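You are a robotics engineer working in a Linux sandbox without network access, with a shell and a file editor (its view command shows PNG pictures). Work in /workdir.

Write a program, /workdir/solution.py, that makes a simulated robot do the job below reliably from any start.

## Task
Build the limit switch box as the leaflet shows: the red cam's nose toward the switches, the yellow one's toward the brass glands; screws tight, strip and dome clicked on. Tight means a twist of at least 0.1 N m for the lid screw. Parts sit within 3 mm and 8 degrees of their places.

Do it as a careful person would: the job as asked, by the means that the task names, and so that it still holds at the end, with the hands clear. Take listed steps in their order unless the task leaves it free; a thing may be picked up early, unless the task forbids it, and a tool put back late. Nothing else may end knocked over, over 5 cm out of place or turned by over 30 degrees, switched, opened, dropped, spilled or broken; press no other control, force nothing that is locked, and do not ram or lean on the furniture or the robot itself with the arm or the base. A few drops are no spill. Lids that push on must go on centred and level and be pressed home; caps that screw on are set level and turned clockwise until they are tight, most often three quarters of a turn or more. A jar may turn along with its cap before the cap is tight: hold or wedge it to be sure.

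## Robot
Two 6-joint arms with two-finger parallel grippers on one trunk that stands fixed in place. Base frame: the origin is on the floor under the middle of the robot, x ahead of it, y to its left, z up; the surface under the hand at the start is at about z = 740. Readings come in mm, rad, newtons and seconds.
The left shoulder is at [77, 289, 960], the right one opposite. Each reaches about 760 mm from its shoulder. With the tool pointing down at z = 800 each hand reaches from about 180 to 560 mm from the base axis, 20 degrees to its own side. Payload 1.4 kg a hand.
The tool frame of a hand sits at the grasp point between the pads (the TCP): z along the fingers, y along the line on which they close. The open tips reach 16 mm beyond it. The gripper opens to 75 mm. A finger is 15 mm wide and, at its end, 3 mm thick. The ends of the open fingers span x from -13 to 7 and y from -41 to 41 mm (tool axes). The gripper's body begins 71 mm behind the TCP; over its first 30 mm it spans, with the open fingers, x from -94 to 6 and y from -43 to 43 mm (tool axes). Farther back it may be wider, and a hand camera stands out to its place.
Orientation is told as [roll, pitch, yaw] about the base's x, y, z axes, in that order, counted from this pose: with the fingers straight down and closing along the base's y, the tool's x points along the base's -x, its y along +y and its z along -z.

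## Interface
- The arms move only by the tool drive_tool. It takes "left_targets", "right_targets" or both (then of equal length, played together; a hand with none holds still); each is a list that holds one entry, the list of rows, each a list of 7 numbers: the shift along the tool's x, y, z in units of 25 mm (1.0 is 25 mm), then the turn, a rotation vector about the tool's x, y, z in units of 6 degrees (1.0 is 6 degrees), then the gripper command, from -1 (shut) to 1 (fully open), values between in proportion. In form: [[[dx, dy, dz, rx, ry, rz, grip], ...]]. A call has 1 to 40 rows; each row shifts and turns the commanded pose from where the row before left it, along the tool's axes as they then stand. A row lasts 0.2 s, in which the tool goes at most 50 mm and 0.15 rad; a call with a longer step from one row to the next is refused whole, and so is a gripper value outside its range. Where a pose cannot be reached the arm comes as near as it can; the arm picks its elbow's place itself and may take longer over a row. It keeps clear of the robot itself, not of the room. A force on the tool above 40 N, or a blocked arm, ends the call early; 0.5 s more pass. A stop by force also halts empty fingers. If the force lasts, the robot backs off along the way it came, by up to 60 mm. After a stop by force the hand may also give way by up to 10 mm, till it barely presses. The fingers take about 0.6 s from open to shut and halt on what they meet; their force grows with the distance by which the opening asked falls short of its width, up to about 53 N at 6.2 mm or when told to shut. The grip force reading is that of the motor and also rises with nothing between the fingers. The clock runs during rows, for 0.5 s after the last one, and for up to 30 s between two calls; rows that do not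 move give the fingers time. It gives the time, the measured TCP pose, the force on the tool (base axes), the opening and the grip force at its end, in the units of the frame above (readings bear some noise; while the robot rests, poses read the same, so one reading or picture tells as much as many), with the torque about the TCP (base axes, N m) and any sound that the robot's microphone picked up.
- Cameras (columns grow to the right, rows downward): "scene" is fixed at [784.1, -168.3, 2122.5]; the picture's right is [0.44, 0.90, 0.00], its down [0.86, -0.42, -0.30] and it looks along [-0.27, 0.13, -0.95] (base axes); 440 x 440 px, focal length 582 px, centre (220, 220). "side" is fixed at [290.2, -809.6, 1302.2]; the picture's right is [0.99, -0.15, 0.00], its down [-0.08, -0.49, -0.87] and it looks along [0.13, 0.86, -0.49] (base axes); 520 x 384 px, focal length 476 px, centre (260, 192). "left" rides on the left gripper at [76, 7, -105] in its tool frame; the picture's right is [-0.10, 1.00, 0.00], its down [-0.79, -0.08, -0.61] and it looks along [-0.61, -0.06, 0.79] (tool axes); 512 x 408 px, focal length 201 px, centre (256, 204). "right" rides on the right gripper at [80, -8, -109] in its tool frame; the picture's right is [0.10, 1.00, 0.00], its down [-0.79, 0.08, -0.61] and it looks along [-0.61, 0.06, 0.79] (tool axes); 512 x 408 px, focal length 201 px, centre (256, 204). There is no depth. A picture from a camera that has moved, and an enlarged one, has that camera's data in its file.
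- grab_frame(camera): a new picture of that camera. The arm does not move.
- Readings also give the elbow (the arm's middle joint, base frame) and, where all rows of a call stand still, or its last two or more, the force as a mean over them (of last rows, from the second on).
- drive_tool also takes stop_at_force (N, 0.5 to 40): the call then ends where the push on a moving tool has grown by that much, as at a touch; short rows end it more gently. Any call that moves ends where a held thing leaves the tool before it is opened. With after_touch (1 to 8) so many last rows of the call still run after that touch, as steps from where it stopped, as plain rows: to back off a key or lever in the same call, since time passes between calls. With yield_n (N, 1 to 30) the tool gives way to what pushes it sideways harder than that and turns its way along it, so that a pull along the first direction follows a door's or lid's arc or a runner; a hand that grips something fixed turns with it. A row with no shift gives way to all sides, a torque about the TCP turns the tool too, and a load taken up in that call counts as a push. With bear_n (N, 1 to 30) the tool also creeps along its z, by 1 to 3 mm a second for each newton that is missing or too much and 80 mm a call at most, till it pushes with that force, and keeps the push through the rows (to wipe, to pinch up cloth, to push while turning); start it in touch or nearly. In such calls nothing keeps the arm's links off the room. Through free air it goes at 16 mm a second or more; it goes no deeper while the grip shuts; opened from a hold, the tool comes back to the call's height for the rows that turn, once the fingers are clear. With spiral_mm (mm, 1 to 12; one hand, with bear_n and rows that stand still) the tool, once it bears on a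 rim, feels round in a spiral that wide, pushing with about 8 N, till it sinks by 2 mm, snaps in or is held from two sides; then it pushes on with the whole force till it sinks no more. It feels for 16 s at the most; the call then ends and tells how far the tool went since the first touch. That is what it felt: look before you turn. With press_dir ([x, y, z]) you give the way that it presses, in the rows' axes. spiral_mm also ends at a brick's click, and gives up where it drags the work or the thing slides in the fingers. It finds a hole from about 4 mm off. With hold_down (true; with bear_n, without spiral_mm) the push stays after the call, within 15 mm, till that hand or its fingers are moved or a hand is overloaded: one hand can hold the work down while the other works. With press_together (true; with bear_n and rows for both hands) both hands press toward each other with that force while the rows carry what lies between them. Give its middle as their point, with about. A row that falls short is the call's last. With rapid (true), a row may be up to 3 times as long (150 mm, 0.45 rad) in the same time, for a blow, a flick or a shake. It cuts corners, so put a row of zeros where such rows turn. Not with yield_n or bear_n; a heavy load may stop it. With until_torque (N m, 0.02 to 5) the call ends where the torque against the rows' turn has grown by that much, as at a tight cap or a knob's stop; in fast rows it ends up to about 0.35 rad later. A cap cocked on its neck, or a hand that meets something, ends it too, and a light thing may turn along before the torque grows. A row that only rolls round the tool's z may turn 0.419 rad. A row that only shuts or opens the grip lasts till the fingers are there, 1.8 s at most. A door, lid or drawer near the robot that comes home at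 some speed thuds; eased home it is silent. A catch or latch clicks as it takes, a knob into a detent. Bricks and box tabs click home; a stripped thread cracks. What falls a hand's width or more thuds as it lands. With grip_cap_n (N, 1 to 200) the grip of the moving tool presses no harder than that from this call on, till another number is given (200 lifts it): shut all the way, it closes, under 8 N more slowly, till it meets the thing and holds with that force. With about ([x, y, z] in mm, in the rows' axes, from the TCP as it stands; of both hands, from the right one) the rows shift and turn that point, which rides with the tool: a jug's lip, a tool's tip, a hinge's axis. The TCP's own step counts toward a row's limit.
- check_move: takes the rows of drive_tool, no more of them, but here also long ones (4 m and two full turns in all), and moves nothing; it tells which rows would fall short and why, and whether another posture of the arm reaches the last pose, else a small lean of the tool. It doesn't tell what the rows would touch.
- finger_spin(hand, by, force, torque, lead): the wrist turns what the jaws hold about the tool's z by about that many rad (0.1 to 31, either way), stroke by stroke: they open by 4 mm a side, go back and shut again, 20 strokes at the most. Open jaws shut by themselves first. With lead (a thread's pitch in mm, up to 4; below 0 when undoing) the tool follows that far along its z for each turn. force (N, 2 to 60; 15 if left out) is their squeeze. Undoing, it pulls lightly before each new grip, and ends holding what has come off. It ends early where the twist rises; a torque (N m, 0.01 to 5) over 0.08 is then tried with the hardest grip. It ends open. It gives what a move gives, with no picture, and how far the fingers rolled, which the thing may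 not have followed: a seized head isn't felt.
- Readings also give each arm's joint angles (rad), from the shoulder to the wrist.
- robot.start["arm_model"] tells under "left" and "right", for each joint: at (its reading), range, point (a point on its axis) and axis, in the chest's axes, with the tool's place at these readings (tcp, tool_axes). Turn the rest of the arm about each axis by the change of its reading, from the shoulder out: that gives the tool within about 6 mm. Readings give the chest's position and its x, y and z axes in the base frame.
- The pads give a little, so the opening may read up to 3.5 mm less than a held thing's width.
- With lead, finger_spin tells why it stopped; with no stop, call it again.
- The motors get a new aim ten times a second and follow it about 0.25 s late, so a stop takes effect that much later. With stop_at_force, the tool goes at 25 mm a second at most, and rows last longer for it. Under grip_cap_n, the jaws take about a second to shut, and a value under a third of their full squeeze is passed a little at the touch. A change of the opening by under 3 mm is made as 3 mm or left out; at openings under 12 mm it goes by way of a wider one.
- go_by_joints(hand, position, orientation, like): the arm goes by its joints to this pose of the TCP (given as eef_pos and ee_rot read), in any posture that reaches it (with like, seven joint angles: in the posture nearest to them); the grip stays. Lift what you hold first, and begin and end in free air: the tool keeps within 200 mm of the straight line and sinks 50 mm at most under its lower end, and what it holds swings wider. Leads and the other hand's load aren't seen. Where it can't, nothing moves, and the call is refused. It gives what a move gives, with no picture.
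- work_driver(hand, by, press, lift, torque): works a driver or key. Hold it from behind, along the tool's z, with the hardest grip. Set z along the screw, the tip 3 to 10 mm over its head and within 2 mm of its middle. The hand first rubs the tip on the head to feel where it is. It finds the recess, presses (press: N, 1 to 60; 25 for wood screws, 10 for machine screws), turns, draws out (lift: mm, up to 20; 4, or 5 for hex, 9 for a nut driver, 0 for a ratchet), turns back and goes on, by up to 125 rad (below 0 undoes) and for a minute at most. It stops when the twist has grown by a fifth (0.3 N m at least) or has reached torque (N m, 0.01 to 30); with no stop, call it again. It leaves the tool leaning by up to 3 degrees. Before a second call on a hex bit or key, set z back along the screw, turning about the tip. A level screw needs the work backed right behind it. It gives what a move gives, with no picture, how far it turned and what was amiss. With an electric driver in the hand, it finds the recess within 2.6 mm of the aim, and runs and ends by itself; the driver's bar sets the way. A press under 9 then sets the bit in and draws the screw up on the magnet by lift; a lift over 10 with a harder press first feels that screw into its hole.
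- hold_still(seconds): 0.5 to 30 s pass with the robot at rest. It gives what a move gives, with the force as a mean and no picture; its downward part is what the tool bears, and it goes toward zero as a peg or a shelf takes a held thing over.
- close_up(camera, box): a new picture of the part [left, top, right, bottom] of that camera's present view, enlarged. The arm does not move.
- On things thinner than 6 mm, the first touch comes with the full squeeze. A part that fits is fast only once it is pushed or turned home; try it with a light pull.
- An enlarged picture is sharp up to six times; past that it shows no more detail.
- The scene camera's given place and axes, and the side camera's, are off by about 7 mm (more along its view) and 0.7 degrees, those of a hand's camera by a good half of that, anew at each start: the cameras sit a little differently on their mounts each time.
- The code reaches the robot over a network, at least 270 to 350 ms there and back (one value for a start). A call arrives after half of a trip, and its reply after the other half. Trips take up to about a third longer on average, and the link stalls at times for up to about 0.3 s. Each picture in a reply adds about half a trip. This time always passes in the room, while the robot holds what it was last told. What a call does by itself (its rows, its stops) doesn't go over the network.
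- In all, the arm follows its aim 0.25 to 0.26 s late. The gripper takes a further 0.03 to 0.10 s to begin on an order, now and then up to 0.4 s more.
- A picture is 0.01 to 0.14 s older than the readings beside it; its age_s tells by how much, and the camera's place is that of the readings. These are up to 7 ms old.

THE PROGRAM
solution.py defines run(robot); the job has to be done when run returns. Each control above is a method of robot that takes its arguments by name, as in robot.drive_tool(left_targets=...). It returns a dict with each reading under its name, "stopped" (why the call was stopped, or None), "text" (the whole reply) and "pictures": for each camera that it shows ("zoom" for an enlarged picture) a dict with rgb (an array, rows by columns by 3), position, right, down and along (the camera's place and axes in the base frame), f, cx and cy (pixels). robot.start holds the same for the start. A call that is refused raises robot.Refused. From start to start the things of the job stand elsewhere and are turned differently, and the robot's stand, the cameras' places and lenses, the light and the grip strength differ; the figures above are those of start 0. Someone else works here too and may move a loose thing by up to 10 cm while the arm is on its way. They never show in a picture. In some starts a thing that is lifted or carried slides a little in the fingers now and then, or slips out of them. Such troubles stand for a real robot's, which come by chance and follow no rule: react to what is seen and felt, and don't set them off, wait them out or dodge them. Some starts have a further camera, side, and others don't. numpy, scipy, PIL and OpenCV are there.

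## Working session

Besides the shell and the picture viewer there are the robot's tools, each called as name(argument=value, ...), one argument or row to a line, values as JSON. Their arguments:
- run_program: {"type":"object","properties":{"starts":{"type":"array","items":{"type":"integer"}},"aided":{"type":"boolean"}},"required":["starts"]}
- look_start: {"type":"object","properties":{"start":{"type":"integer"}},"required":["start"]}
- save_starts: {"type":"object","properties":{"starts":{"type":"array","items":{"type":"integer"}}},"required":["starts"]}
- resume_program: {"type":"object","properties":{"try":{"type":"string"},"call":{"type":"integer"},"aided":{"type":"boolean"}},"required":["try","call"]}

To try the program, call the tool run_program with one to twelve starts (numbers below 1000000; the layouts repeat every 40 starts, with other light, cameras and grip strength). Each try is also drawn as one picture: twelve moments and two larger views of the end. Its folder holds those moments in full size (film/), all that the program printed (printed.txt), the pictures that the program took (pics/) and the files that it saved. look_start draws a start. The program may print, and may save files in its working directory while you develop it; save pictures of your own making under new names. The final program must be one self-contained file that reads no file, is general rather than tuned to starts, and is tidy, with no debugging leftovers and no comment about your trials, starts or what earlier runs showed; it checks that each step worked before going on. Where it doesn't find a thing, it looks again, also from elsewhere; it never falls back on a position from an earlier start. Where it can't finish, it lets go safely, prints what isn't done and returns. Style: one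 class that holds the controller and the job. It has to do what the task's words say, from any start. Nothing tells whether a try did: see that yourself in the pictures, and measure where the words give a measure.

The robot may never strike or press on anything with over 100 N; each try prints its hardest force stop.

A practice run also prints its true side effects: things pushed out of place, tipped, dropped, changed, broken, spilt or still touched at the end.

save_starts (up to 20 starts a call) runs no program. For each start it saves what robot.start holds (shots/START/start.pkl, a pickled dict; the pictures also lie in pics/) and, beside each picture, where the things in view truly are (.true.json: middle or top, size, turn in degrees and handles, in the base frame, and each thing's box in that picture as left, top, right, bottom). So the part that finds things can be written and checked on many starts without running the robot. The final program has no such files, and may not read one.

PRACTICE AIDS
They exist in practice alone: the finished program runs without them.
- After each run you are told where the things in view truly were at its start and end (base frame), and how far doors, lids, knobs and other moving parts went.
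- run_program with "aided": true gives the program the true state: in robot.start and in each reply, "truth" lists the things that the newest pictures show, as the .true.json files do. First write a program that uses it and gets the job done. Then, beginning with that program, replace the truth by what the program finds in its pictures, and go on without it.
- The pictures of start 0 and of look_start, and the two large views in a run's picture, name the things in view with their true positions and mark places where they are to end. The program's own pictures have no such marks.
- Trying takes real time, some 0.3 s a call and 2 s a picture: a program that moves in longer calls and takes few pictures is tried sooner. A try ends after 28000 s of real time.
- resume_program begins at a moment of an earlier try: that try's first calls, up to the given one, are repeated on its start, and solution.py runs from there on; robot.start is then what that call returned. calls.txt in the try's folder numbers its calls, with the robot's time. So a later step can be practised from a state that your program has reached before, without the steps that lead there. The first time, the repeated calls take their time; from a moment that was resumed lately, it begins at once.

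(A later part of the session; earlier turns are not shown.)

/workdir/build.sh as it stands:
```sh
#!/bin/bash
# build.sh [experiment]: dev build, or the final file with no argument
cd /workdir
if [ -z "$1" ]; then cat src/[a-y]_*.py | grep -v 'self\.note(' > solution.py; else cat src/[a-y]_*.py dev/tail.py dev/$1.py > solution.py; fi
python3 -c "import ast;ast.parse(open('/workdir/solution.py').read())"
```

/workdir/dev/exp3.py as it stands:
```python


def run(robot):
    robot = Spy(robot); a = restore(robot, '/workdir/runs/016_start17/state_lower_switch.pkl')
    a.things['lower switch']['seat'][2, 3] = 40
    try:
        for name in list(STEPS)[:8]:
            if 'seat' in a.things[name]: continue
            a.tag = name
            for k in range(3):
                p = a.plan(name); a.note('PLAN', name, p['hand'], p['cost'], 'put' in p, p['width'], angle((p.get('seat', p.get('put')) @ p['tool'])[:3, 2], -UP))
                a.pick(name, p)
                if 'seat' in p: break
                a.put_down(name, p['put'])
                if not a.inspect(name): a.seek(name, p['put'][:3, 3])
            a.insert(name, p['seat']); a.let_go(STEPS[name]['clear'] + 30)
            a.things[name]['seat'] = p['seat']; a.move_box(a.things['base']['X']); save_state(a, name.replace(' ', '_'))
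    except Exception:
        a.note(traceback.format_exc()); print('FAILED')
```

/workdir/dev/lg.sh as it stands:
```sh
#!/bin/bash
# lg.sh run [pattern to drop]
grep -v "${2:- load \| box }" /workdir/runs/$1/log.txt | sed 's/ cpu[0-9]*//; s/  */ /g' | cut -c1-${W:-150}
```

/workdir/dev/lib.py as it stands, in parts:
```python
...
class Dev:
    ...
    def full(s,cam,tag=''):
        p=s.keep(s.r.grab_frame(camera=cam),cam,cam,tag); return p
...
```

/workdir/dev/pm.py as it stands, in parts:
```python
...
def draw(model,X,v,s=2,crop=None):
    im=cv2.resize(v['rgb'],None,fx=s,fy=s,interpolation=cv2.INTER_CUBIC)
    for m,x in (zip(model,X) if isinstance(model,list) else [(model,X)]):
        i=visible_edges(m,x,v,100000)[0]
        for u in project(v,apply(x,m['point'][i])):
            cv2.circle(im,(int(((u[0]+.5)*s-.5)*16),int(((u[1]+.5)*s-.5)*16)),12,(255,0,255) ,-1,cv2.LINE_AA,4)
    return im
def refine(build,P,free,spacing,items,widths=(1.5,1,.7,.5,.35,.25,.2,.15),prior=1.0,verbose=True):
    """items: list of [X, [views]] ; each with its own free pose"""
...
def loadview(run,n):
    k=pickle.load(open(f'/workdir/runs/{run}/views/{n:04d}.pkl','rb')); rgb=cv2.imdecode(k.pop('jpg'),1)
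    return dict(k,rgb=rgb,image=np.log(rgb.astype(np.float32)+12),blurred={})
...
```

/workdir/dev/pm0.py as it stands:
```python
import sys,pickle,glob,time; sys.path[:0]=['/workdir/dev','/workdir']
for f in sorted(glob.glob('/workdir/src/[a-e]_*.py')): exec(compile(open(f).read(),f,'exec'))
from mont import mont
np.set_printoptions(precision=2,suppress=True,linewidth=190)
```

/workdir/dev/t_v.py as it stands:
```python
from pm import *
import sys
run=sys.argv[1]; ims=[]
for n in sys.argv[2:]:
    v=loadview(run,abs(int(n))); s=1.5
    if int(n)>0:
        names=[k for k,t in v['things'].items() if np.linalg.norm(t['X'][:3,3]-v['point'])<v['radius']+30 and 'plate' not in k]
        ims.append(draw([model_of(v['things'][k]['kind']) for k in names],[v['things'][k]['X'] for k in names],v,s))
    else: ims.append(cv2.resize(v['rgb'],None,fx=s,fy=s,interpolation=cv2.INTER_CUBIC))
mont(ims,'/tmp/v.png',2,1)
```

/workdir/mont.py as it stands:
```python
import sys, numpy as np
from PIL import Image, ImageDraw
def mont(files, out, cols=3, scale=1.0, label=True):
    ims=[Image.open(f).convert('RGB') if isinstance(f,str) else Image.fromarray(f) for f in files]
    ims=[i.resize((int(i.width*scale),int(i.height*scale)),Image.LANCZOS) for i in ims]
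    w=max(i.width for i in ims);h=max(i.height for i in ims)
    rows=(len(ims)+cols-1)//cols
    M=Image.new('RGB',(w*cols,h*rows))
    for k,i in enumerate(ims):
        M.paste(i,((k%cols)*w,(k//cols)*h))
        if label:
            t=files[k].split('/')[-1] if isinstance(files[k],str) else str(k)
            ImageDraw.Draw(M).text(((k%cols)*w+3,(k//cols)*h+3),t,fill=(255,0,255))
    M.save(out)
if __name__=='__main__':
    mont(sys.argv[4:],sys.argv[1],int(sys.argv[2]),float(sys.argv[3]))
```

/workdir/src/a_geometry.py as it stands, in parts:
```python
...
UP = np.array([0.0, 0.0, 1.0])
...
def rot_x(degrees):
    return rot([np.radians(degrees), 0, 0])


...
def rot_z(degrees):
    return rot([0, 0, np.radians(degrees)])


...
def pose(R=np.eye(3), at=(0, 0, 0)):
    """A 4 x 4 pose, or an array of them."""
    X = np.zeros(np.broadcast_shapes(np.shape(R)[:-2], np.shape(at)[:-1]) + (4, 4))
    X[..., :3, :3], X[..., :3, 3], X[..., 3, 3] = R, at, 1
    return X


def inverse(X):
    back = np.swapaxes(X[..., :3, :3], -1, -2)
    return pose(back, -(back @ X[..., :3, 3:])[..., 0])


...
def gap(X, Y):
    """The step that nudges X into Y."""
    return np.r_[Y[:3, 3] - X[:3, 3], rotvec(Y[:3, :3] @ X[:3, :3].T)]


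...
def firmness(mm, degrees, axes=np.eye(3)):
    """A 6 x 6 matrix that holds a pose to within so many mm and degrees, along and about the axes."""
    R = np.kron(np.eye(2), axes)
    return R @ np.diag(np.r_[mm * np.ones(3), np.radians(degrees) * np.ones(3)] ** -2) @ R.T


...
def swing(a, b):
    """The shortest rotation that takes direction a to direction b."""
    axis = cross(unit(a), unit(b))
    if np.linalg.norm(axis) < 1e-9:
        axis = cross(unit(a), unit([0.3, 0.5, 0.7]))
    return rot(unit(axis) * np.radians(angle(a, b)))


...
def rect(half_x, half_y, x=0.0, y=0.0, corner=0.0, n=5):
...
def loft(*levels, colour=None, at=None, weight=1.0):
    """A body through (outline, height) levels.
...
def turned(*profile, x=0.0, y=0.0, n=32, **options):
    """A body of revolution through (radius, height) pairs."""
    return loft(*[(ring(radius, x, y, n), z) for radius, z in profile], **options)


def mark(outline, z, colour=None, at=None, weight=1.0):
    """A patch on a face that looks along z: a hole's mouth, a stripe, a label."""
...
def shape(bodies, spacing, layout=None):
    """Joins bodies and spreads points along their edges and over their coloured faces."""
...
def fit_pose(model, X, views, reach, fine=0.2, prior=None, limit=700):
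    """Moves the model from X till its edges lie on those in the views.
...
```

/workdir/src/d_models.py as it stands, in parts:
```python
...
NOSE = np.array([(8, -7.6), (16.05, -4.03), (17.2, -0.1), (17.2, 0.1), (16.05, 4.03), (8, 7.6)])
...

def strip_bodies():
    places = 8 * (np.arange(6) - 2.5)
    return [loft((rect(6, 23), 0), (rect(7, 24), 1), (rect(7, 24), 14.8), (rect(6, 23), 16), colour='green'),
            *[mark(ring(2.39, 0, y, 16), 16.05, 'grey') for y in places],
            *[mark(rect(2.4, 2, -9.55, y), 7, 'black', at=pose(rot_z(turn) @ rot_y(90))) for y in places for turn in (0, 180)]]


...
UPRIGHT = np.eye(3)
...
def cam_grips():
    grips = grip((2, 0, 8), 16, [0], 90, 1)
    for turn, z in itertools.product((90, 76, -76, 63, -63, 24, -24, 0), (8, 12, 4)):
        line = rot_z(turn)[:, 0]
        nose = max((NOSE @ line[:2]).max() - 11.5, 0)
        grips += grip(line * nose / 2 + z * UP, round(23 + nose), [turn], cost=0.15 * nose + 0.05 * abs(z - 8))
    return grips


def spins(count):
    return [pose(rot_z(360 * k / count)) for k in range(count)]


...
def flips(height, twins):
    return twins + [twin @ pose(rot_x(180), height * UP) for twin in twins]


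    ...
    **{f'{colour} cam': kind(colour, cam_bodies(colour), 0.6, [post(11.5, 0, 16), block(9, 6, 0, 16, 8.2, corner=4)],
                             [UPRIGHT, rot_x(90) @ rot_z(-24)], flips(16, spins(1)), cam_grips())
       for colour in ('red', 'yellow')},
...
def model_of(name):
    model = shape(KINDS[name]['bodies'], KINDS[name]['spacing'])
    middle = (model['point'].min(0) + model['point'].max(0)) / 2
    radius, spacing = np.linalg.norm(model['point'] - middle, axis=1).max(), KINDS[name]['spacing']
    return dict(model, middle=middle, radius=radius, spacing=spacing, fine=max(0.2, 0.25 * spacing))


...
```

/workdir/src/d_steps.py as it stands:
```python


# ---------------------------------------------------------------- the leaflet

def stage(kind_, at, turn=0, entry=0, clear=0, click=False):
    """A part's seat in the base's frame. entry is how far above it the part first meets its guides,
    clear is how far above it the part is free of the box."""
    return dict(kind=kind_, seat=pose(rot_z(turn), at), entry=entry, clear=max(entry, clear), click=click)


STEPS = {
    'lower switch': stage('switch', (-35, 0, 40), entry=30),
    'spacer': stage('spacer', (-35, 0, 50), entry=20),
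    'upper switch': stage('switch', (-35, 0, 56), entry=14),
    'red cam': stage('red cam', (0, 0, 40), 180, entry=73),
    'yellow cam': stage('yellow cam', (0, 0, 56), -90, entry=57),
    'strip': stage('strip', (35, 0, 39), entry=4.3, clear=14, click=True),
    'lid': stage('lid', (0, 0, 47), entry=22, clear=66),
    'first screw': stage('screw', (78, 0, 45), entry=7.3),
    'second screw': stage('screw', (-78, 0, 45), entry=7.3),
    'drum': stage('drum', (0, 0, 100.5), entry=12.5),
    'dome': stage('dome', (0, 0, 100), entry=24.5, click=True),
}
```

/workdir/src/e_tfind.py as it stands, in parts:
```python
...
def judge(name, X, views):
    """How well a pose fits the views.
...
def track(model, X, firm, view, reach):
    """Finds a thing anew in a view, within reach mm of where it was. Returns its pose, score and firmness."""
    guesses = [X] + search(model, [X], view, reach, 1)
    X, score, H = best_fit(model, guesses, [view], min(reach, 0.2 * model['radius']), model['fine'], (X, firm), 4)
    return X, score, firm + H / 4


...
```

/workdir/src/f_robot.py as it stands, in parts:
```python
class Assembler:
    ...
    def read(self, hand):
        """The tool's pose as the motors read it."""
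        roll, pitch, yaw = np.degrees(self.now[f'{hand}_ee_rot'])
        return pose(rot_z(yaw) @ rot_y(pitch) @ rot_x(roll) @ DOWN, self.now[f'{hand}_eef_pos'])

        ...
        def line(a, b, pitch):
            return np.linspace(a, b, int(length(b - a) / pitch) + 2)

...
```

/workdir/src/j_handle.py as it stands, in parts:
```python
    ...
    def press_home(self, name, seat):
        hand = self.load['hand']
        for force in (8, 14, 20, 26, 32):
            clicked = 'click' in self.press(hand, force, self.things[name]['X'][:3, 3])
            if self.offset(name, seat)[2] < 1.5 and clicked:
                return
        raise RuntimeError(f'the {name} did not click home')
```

```bash
cd /workdir; dev/lg.sh 018_start17 'box|lower |watch' | cut -c1-190 | tail -95
```

```text
[151 779s] PLAN yellow cam left 1.28 False 28 15.0
[154 788s] watch yellow cam 1.08 1.45 [ 2.25 -2.85 -0.3 ]
[156 793s] watch yellow cam 1.06 0.16 [ 0.22 0.22 -0.23]
[158 797s] watch yellow cam 1.06 0.15 [-0.01 -0.71 0.02]
 [160] drive_tool {'grip_cap_n': 30} None 
[160 802s] grip yellow cam 26.5 28 25.6 [0.3 0.62 0.28]
[163 806s] load yellow cam 1.06 1.06 [-0.6 -0.23 0.47 -0.09 -0.35 0.79]
[165 810s] load yellow cam 1.09 1.09 [-0.7 -0.22 0.65 -0.12 -0.6 0.64]
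[166 810s] box 0.68 [ 0.59 1.19 -0.22 0.07 0.01 -0.06] [0.1 0.14 0.17]
[166 810s] OFFSET [ 0.2 -3.1 87.64 0.05 -0.83 0.08] [-4.1, 4.5, -1.5]
[168 815s] load yellow cam 1.08 1.08 [-0.64 -0.19 0.57 -0.03 -0.52 0.55]
[169 815s] box 0.68 [ 0.51 0.81 -0.01 0.08 0.01 0.09] [0.1 0.15 0.18]
[169 815s] OFFSET [ 1.42 -1.35 67.71 -0.3 -0.53 0.05] [0.3, 0.3, -0.5]
[171 819s] load yellow cam 1.08 1.08 [-0.52 -0.24 0.4 0.02 -0.34 0.76]
[172 819s] box 0.69 [-0.36 -0.27 0.35 0.02 0.05 -0.01] [0.12 0.19 0.21]
[172 819s] OFFSET [-0.92 -0.49 60.57 -0.08 0.38 -0.34] [-3.3, 4.1, -0.8]
[175 827s] load yellow cam 1.08 1.08 [-0.55 -0.25 0.43 0.06 -0.39 0.77]
[176 827s] box 0.69 [-0.01 -0.13 -0.11 0.06 0.01 -0.01] [0.12 0.19 0.21]
[176 827s] OFFSET [-0.06 0.13 61.3 0.07 -0.09 0.16] [0.9, 1.0, 0.6]
[178 833s] load yellow cam 1.08 1.08 [-0.47 -0.23 0.34 -0.05 -0.31 0.78]
[179 833s] box 0.68 [ 0.12 0.26 0.01 -0.01 0. 0.04] [0.12 0.19 0.2 ]
[179 833s] OFFSET [ 0.63 -0.12 52.88 -0.16 -0.2 -0.27] [0.2, -0.4, 0.9]
[181 837s] load yellow cam 1.1 1.11 [-0.34 -0.18 0.05 0.25 -0.45 0.91]
[182 837s] box 0.65 [-0.32 -0.9 -0.21 -0.13 -0.1 -0.06] [0.1 0.14 0.14]
[182 837s] OFFSET [ 0.14 0.05 38.2 -0.29 -0.34 -0.43] [-0.7, 0.3, -0.3]
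[184 842s] load yellow cam 1.1 1.1 [-0.37 -0.13 0.14 0.31 -0.51 0.58]
[185 842s] box 0.66 [-0.26 -0.08 -0.04 0. -0.01 0. ] [0.09 0.14 0.13]
[185 842s] OFFSET [ 0.49 0.33 23.51 -0.39 -0.48 0.03] [-0.5, 0.3, 0.1]
[187 846s] load yellow cam 1.1 1.09 [-0.27 -0.1 0.05 0.41 -0.35 0.65]
[188 846s] box 0.69 [-0.64 -0.04 0.02 0.19 0.04 -0.02] [0.1 0.16 0.13]
[188 846s] OFFSET [-0.17 0.19 8.29 -0.17 -0.38 -0.14] [0.7, 0.2, -0.6]
[190 850s] load yellow cam 1.09 1.09 [-0.33 -0.14 0.12 0.13 -0.31 0.5 ]
[191 850s] box 0.7 [ 0.4 -0.39 0.06 -0. -0.03 0.04] [0.1 0.15 0.12]
[191 850s] OFFSET [ 0.28 0.21 -0.64 0.05 -0.37 0.06] [-0.4, 0.5, 0.1]
[194 856s] STATE yellow_cam
[194 856s] PLAN strip right 1.55 False 48 15.0
[198 870s] watch strip 1.08 0.13 [-0.41 1.82 0.49]
[200 875s] watch strip 1.1 0.19 [ 0.62 -0.12 -0.53]
[202 879s] watch strip 1.1 0.04 [ 0.35 0.11 -0.19]
 [204] drive_tool {'grip_cap_n': 30} None 
[204 885s] grip strip 47.0 48 30.4 [0.35 0.57 0.08]
[207 889s] load strip 1.22 1.22 [-0.72 0.06 0.06 -0.1 -0.05 -0.02]
[209 892s] load strip 1.15 1.15 [-0.58 0.02 -0.04 -0.04 0.17 -0. ]
[210 892s] box 0.7 [ 1.25 3.65 0.98 0.5 -0.12 0.19] [0.1 0.19 0.14]
[210 892s] OFFSET [ 2.5 -1.85 43.2 0.25 -0.83 -0.26] [-0.3, 0.3, -0.2]
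[212 897s] load strip 1.17 1.17 [-0.65 0.05 -0. -0.14 0.01 -0.06]
[213 897s] box 0.67 [ 0.49 -0.26 -0.17 0.06 0.06 -0.08] [0.11 0.18 0.12]
[213 897s] OFFSET [ 0.17 -1.64 21.69 -0.01 -0.3 0.25] [0.2, 0.3, -0.8]
[215 901s] load strip 1.17 1.18 [-0.56 -0.03 -0.11 0.14 0.07 0.09]
[216 901s] box 0.68 [-0.07 0.32 0.31 -0.02 -0.09 -0.01] [0.12 0.18 0.11]
[216 901s] OFFSET [ 0.35 -0.97 6.74 -0.1 0.09 -0.09] [0.0, -0.9, 0.6]
[218 906s] load strip 1.19 1.19 [-0.64 0.03 0. -0.07 0.01 -0.06]
[219 906s] box 0.68 [ 0. -0.32 -0.35 -0.04 0.02 0.01] [0.12 0.18 0.11]
[219 906s] OFFSET [-0.95 0.37 9.05 -0.19 0.24 0.03] [-0.3, 0.6, -1.3]
[221 910s] load strip 1.19 1.19 [-0.63 0.02 -0.01 -0.03 0.04 -0.03]
[222 910s] box 0.69 [-0.12 0.46 0.06 0.01 -0.02 0.05] [0.12 0.18 0.11]
[222 910s] OFFSET [ 0.1 0.1 8.49 0.31 -0.05 -0.06] [1.4, 1.3, -0.2]
[224 916s] load strip 1.15 1.15 [-0.58 0.04 -0.05 -0.12 0.08 -0.12]
[225 916s] box 0.69 [ 0.55 -0.62 -0.05 0.03 0.07 -0.12] [0.12 0.18 0.11]
[225 916s] OFFSET [-0. 0.25 1.98 0.15 -0.04 0.19] [-0.7, -0.9, 2.1]
[227 919s] load strip 1.15 1.15 [-0.44 -0. -0.15 0.06 0.37 0.06]
[228 919s] box 0.69 [-0.2 0.3 0.03 0.01 0. 0.01] [0.12 0.18 0.11]
[228 919s] OFFSET [ 0.15 0.33 2.02 0.28 -0.34 -0.01] [0.1, -1.8, 2.7]
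[229 924s] press 8 [0.4, 0.4, 7.5] [-0.4 -0.2 -0.5 -0.11 0.11 0.2 ]
[231 926s] load strip 1.16 1.16 [-0.63 0.04 -0.02 -0.11 0. -0.08]
[232 926s] box 0.68 [-0.05 0.31 0.19 0. -0.06 0.01] [0.12 0.18 0.11]
[232 926s] OFFSET [ 0.17 0.31 1.95 -0.05 0.12 0.22] [-0.8, -0.3, -0.3]
[233 931s] press 14 [-0.9, -0.2, 12.6] [ 0.1 -1.1 -1.3 -0.17 0.28 0.07]
[235 932s] load strip 1.16 1.16 [-0.55 0.03 -0.07 -0.1 0.18 -0.12]
[236 932s] box 0.67 [ 0.15 -0.72 -0.16 -0.02 0.04 -0.01] [0.12 0.18 0.11]
[236 932s] OFFSET [ 0.23 0.33 2.07 -0.34 0.01 0.52] [-1.4, 0.4, 0.8]
 [237] drive_tool {} None heard: snap
[237 937s] press 20 [1.6, 0.3, 17.3] [-1.2 -0.6 -2.7 -0.29 0.28 0.12]
[239 939s] load strip 1.15 1.15 [-0.55 0.05 -0.24 -0.17 0.62 -0.57]
[240 939s] box 0.68 [-0.23 0.46 -0.05 0.04 -0.01 -0. ] [0.12 0.18 0.11]
[240 939s] OFFSET [ 0.27 -0.14 0.75 -0.42 -0.4 1.03] [-1.1, 0.0, 1.3]
[241 944s] press 26 [-1.2, -0.9, 26.2] [-1.6 -1.6 -2.2 -0.34 0.55 0.19]
[243 945s] load strip 1.15 1.15 [-0.55 0.01 -0.37 0.08 0.78 -0.55]
[244 945s] box 0.66 [ 0.15 -0.03 -0.08 -0.08 0.07 -0.05] [0.12 0.18 0.11]
[244 945s] OFFSET [ 0.29 -0.2 0.79 -0.44 -0.39 1.02] [-2.7, -1.5, 2.4]
[245 950s] press 32 [0.6, -1.1, 25.7] [-4.2 -3.4 -6.2 -0.86 1.05 0.19]
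[247 952s] load strip 1.16 1.15 [-0.56 -0.02 -0.5 0.16 0.82 -0.6 ]
[248 952s] box 0.67 [-0.43 0.1 -0.37 -0.02 -0.04 0.09] [0.12 0.18 0.11]
[248 952s] OFFSET [ 0.25 -0.18 0.78 -0.49 -0.41 1.1 ] [1.5, 0.5, 1.8]
[248 952s] Traceback (most recent call last):
 File "solution.py", line 1922, in run
 a.insert(name, p['seat']); a.let_go(STEPS[name]['clear'] + 30)
 ~~~~~~~~^^^^^^^^^^^^^^^^^
 File "solution.py", line 1811, in insert
 self.press_home(name, seat)
 ~~~~~~~~~~~~~~~^^^^^^^^^^^^
 File "solution.py", line 1829, in press_home
 raise RuntimeError(f'the {name} did not click home')
RuntimeError: the strip did not click home
```

```bash
cd /workdir; dev/lg.sh 018_start17 'box|lower ' | grep -n -i 'cam' | cut -c1-140 | head -60
```

```text
53:[70 597s] PLAN red cam left 0.63 False 23 15.0
54:[73 606s] watch red cam 1.12 1.44 [ 0.98 -5.22 -7.48]
55:[75 610s] watch red cam 1.13 0.17 [ 0.44 -0.34 -0.73]
56:[77 615s] watch red cam 1.13 0.15 [-0.07 -0.7 -0.41]
58:[79 621s] grip red cam 21.6 23 25.6 [ 0.42 -0.64 0.27]
59:[82 625s] load red cam 1.07 1.06 [ 0.48 -0.05 -0.32 0.74 3.07 1.03]
60:[84 629s] load red cam 1.11 1.06 [ 0.08 0.01 -0.15 -0.1 -0.05 1.61]
63:[87 634s] load red cam 1.07 1.06 [ 0.61 -0.05 -0.46 0.88 3.15 1.04]
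66:[91 642s] load red cam 1.06 1.07 [ 0.57 -0.08 -0.41 0.83 3.16 1.27]
69:[94 648s] load red cam 1.07 1.07 [ 0.61 -0.1 -0.42 0.86 3.2 1.31]
72:[97 652s] load red cam 1.05 1.09 [ 0.64 0. -0.62 -0.29 1.93 1.75]
75:[100 657s] load red cam 1.09 1.07 [ 0.73 -0.08 -0.5 1.21 3.47 0.98]
78:[103 661s] load red cam 1.09 1.07 [ 0.75 -0.05 -0.43 1.12 3.89 0.98]
81:[106 666s] load red cam 1.1 1.08 [ 0.82 -0.05 -0.46 1.11 4.3 1.01]
84:[110 673s] load red cam 1.07 1.08 [ 0.87 -0.04 -0.48 1.09 4.61 0.99]
87:[114 681s] load red cam 1.07 1.06 [ 0.6 -0.14 -0.15 1.28 4.85 1.14]
90:[117 686s] load red cam 0.78 0.8 [-0.6 -0.25 0.93 0.82 -1.18 0.17]
93:[121 693s] STATE red_cam
94:[121 693s] PLAN yellow cam left 9.83 True 28 26.16
95:[124 720s] watch yellow cam 1.07 0.95 [ 1.62 3.5 -0.63]
96:[126 725s] watch yellow cam 1.12 0.39 [ 0.05 -0.38 -0.09]
97:[128 729s] watch yellow cam 1.08 0.23 [ 0.15 -0.56 0.26]
99:[130 735s] grip yellow cam 26.5 28 30.4 [-0.62 0.12 -0.72]
100:[133 738s] load yellow cam 1.08 1.08 [ 1.44 -0.07 -0.42 -0.16 0.01 0.07]
101:[135 744s] load yellow cam 1.08 1.08 [ 1.66 -0.1 -0.54 0.05 0.21 0.25]
108:[151 779s] inspect yellow cam 1.04 [393.4 176.53 752.51] -154.78 1.01
109:[151 779s] PLAN yellow cam left 1.28 False 28 15.0
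110:[154 788s] watch yellow cam 1.08 1.45 [ 2.25 -2.85 -0.3 ]
111:[156 793s] watch yellow cam 1.06 0.16 [ 0.22 0.22 -0.23]
112:[158 797s] watch yellow cam 1.06 0.15 [-0.01 -0.71 0.02]
114:[160 802s] grip yellow cam 26.5 28 25.6 [0.3 0.62 0.28]
115:[163 806s] load yellow cam 1.06 1.06 [-0.6 -0.23 0.47 -0.09 -0.35 0.79]
116:[165 810s] load yellow cam 1.09 1.09 [-0.7 -0.22 0.65 -0.12 -0.6 0.64]
119:[168 815s] load yellow cam 1.08 1.08 [-0.64 -0.19 0.57 -0.03 -0.52 0.55]
122:[171 819s] load yellow cam 1.08 1.08 [-0.52 -0.24 0.4 0.02 -0.34 0.76]
125:[175 827s] load yellow cam 1.08 1.08 [-0.55 -0.25 0.43 0.06 -0.39 0.77]
128:[178 833s] load yellow cam 1.08 1.08 [-0.47 -0.23 0.34 -0.05 -0.31 0.78]
131:[181 837s] load yellow cam 1.1 1.11 [-0.34 -0.18 0.05 0.25 -0.45 0.91]
134:[184 842s] load yellow cam 1.1 1.1 [-0.37 -0.13 0.14 0.31 -0.51 0.58]
137:[187 846s] load yellow cam 1.1 1.09 [-0.27 -0.1 0.05 0.41 -0.35 0.65]
140:[190 850s] load yellow cam 1.09 1.09 [-0.33 -0.14 0.12 0.13 -0.31 0.5 ]
143:[194 856s] STATE yellow_cam
```

```bash
cd /workdir/dev; export OMP_NUM_THREADS=1 OPENBLAS_NUM_THREADS=1; python3 t_v.py 018_start17 -84 -163 -158 -79 2>&1 | tail -3; ls ../runs/018_start17/views | tr '\n' ' '
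```

```text
    k=pickle.load(open(f'/workdir/runs/{run}/views/{n:04d}.pkl','rb')); rgb=cv2.imdecode(k.pop('jpg'),1)
                  ~~~~^^^^^^^^^^^^^^^^^^^^^^^^^^^^^^^^^^^^^^^^^^^^^^^
FileNotFoundError: [Errno 2] No such file or directory: '/workdir/runs/018_start17/views/0079.pkl'
0004.pkl 0007.pkl 0009.pkl 0014.pkl 0016.pkl 0017.pkl 0019.pkl 0020.pkl 0023.pkl 0024.pkl 0026.pkl 0027.pkl 0029.pkl 0030.pkl 0032.pkl 0033.pkl 0040.pkl 0042.pkl 0044.pkl 0049.pkl 0051.pkl 0052.pkl 0054.pkl 0055.pkl 0057.pkl 0058.pkl 0060.pkl 0061.pkl 0063.pkl 0064.pkl 0066.pkl 0067.pkl 0073.pkl 0075.pkl 0077.pkl 0082.pkl 0084.pkl 0085.pkl 0087.pkl 0088.pkl 0091.pkl 0092.pkl 0094.pkl 0095.pkl 0097.pkl 0098.pkl 0100.pkl 0101.pkl 0103.pkl 0104.pkl 0106.pkl 0107.pkl 0110.pkl 0111.pkl 0114.pkl 0115.pkl 0117.pkl 0118.pkl 0124.pkl 0126.pkl 0128.pkl 0133.pkl 0135.pkl 0149.pkl 0151.pkl 0154.pkl 0156.pkl 0158.pkl 0163.pkl 0165.pkl 0166.pkl 0168.pkl 0169.pkl 0171.pkl 0172.pkl 0175.pkl 0176.pkl 0178.pkl 0179.pkl 0181.pkl 0182.pkl 0184.pkl 0185.pkl 0187.pkl 0188.pkl 0190.pkl 0191.pkl 0198.pkl 0200.pkl 0202.pkl 0207.pkl 0209.pkl 0210.pkl 0212.pkl 0213.pkl 0215.pkl 0216.pkl 0218.pkl 0219.pkl 0221.pkl 0222.pkl 0224.pkl 0225.pkl 0227.pkl 0228.pkl 0231.pkl 0232.pkl 0235.pkl 0236.pkl 0239.pkl 0240.pkl 0243.pkl 0244.pkl 0247.pkl 0248.pkl 
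```

```bash
cd /workdir/dev; export OMP_NUM_THREADS=1 OPENBLAS_NUM_THREADS=1; python3 t_v.py 018_start17 -84 -163 -158 -77 2>&1 | tail -3
```

```text
(no output)
```

View /tmp/v.png

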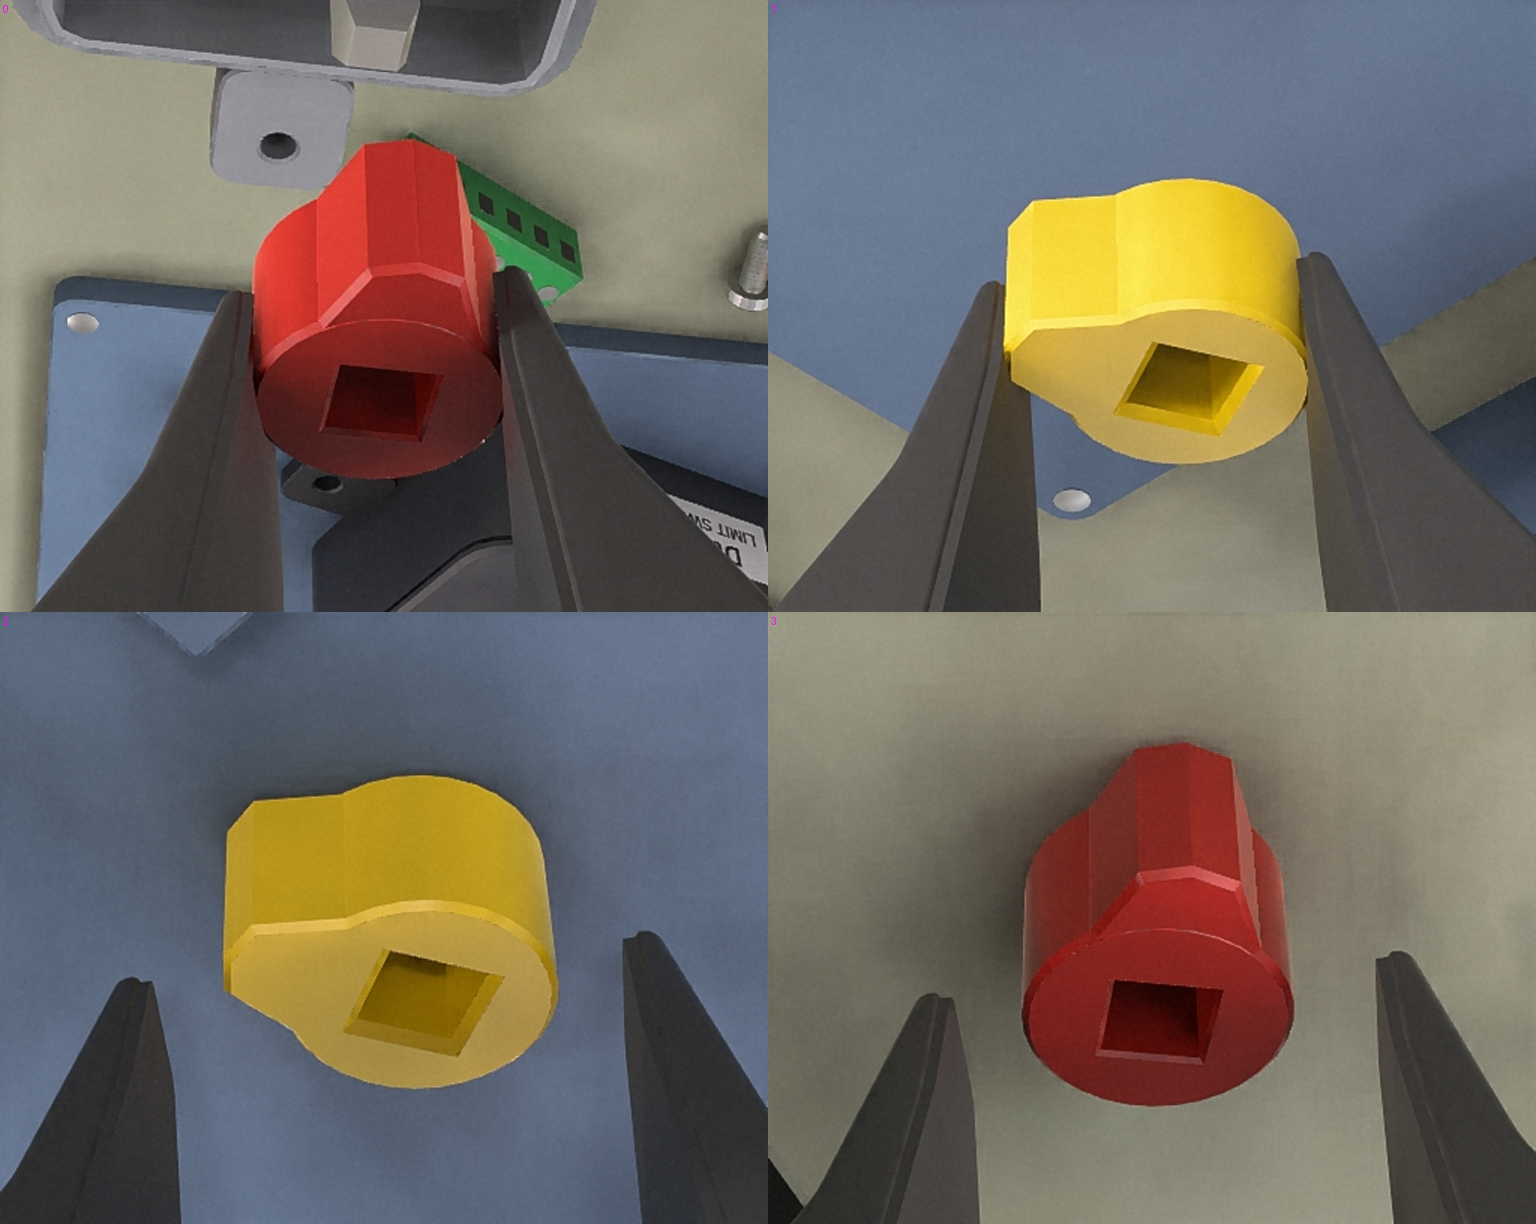

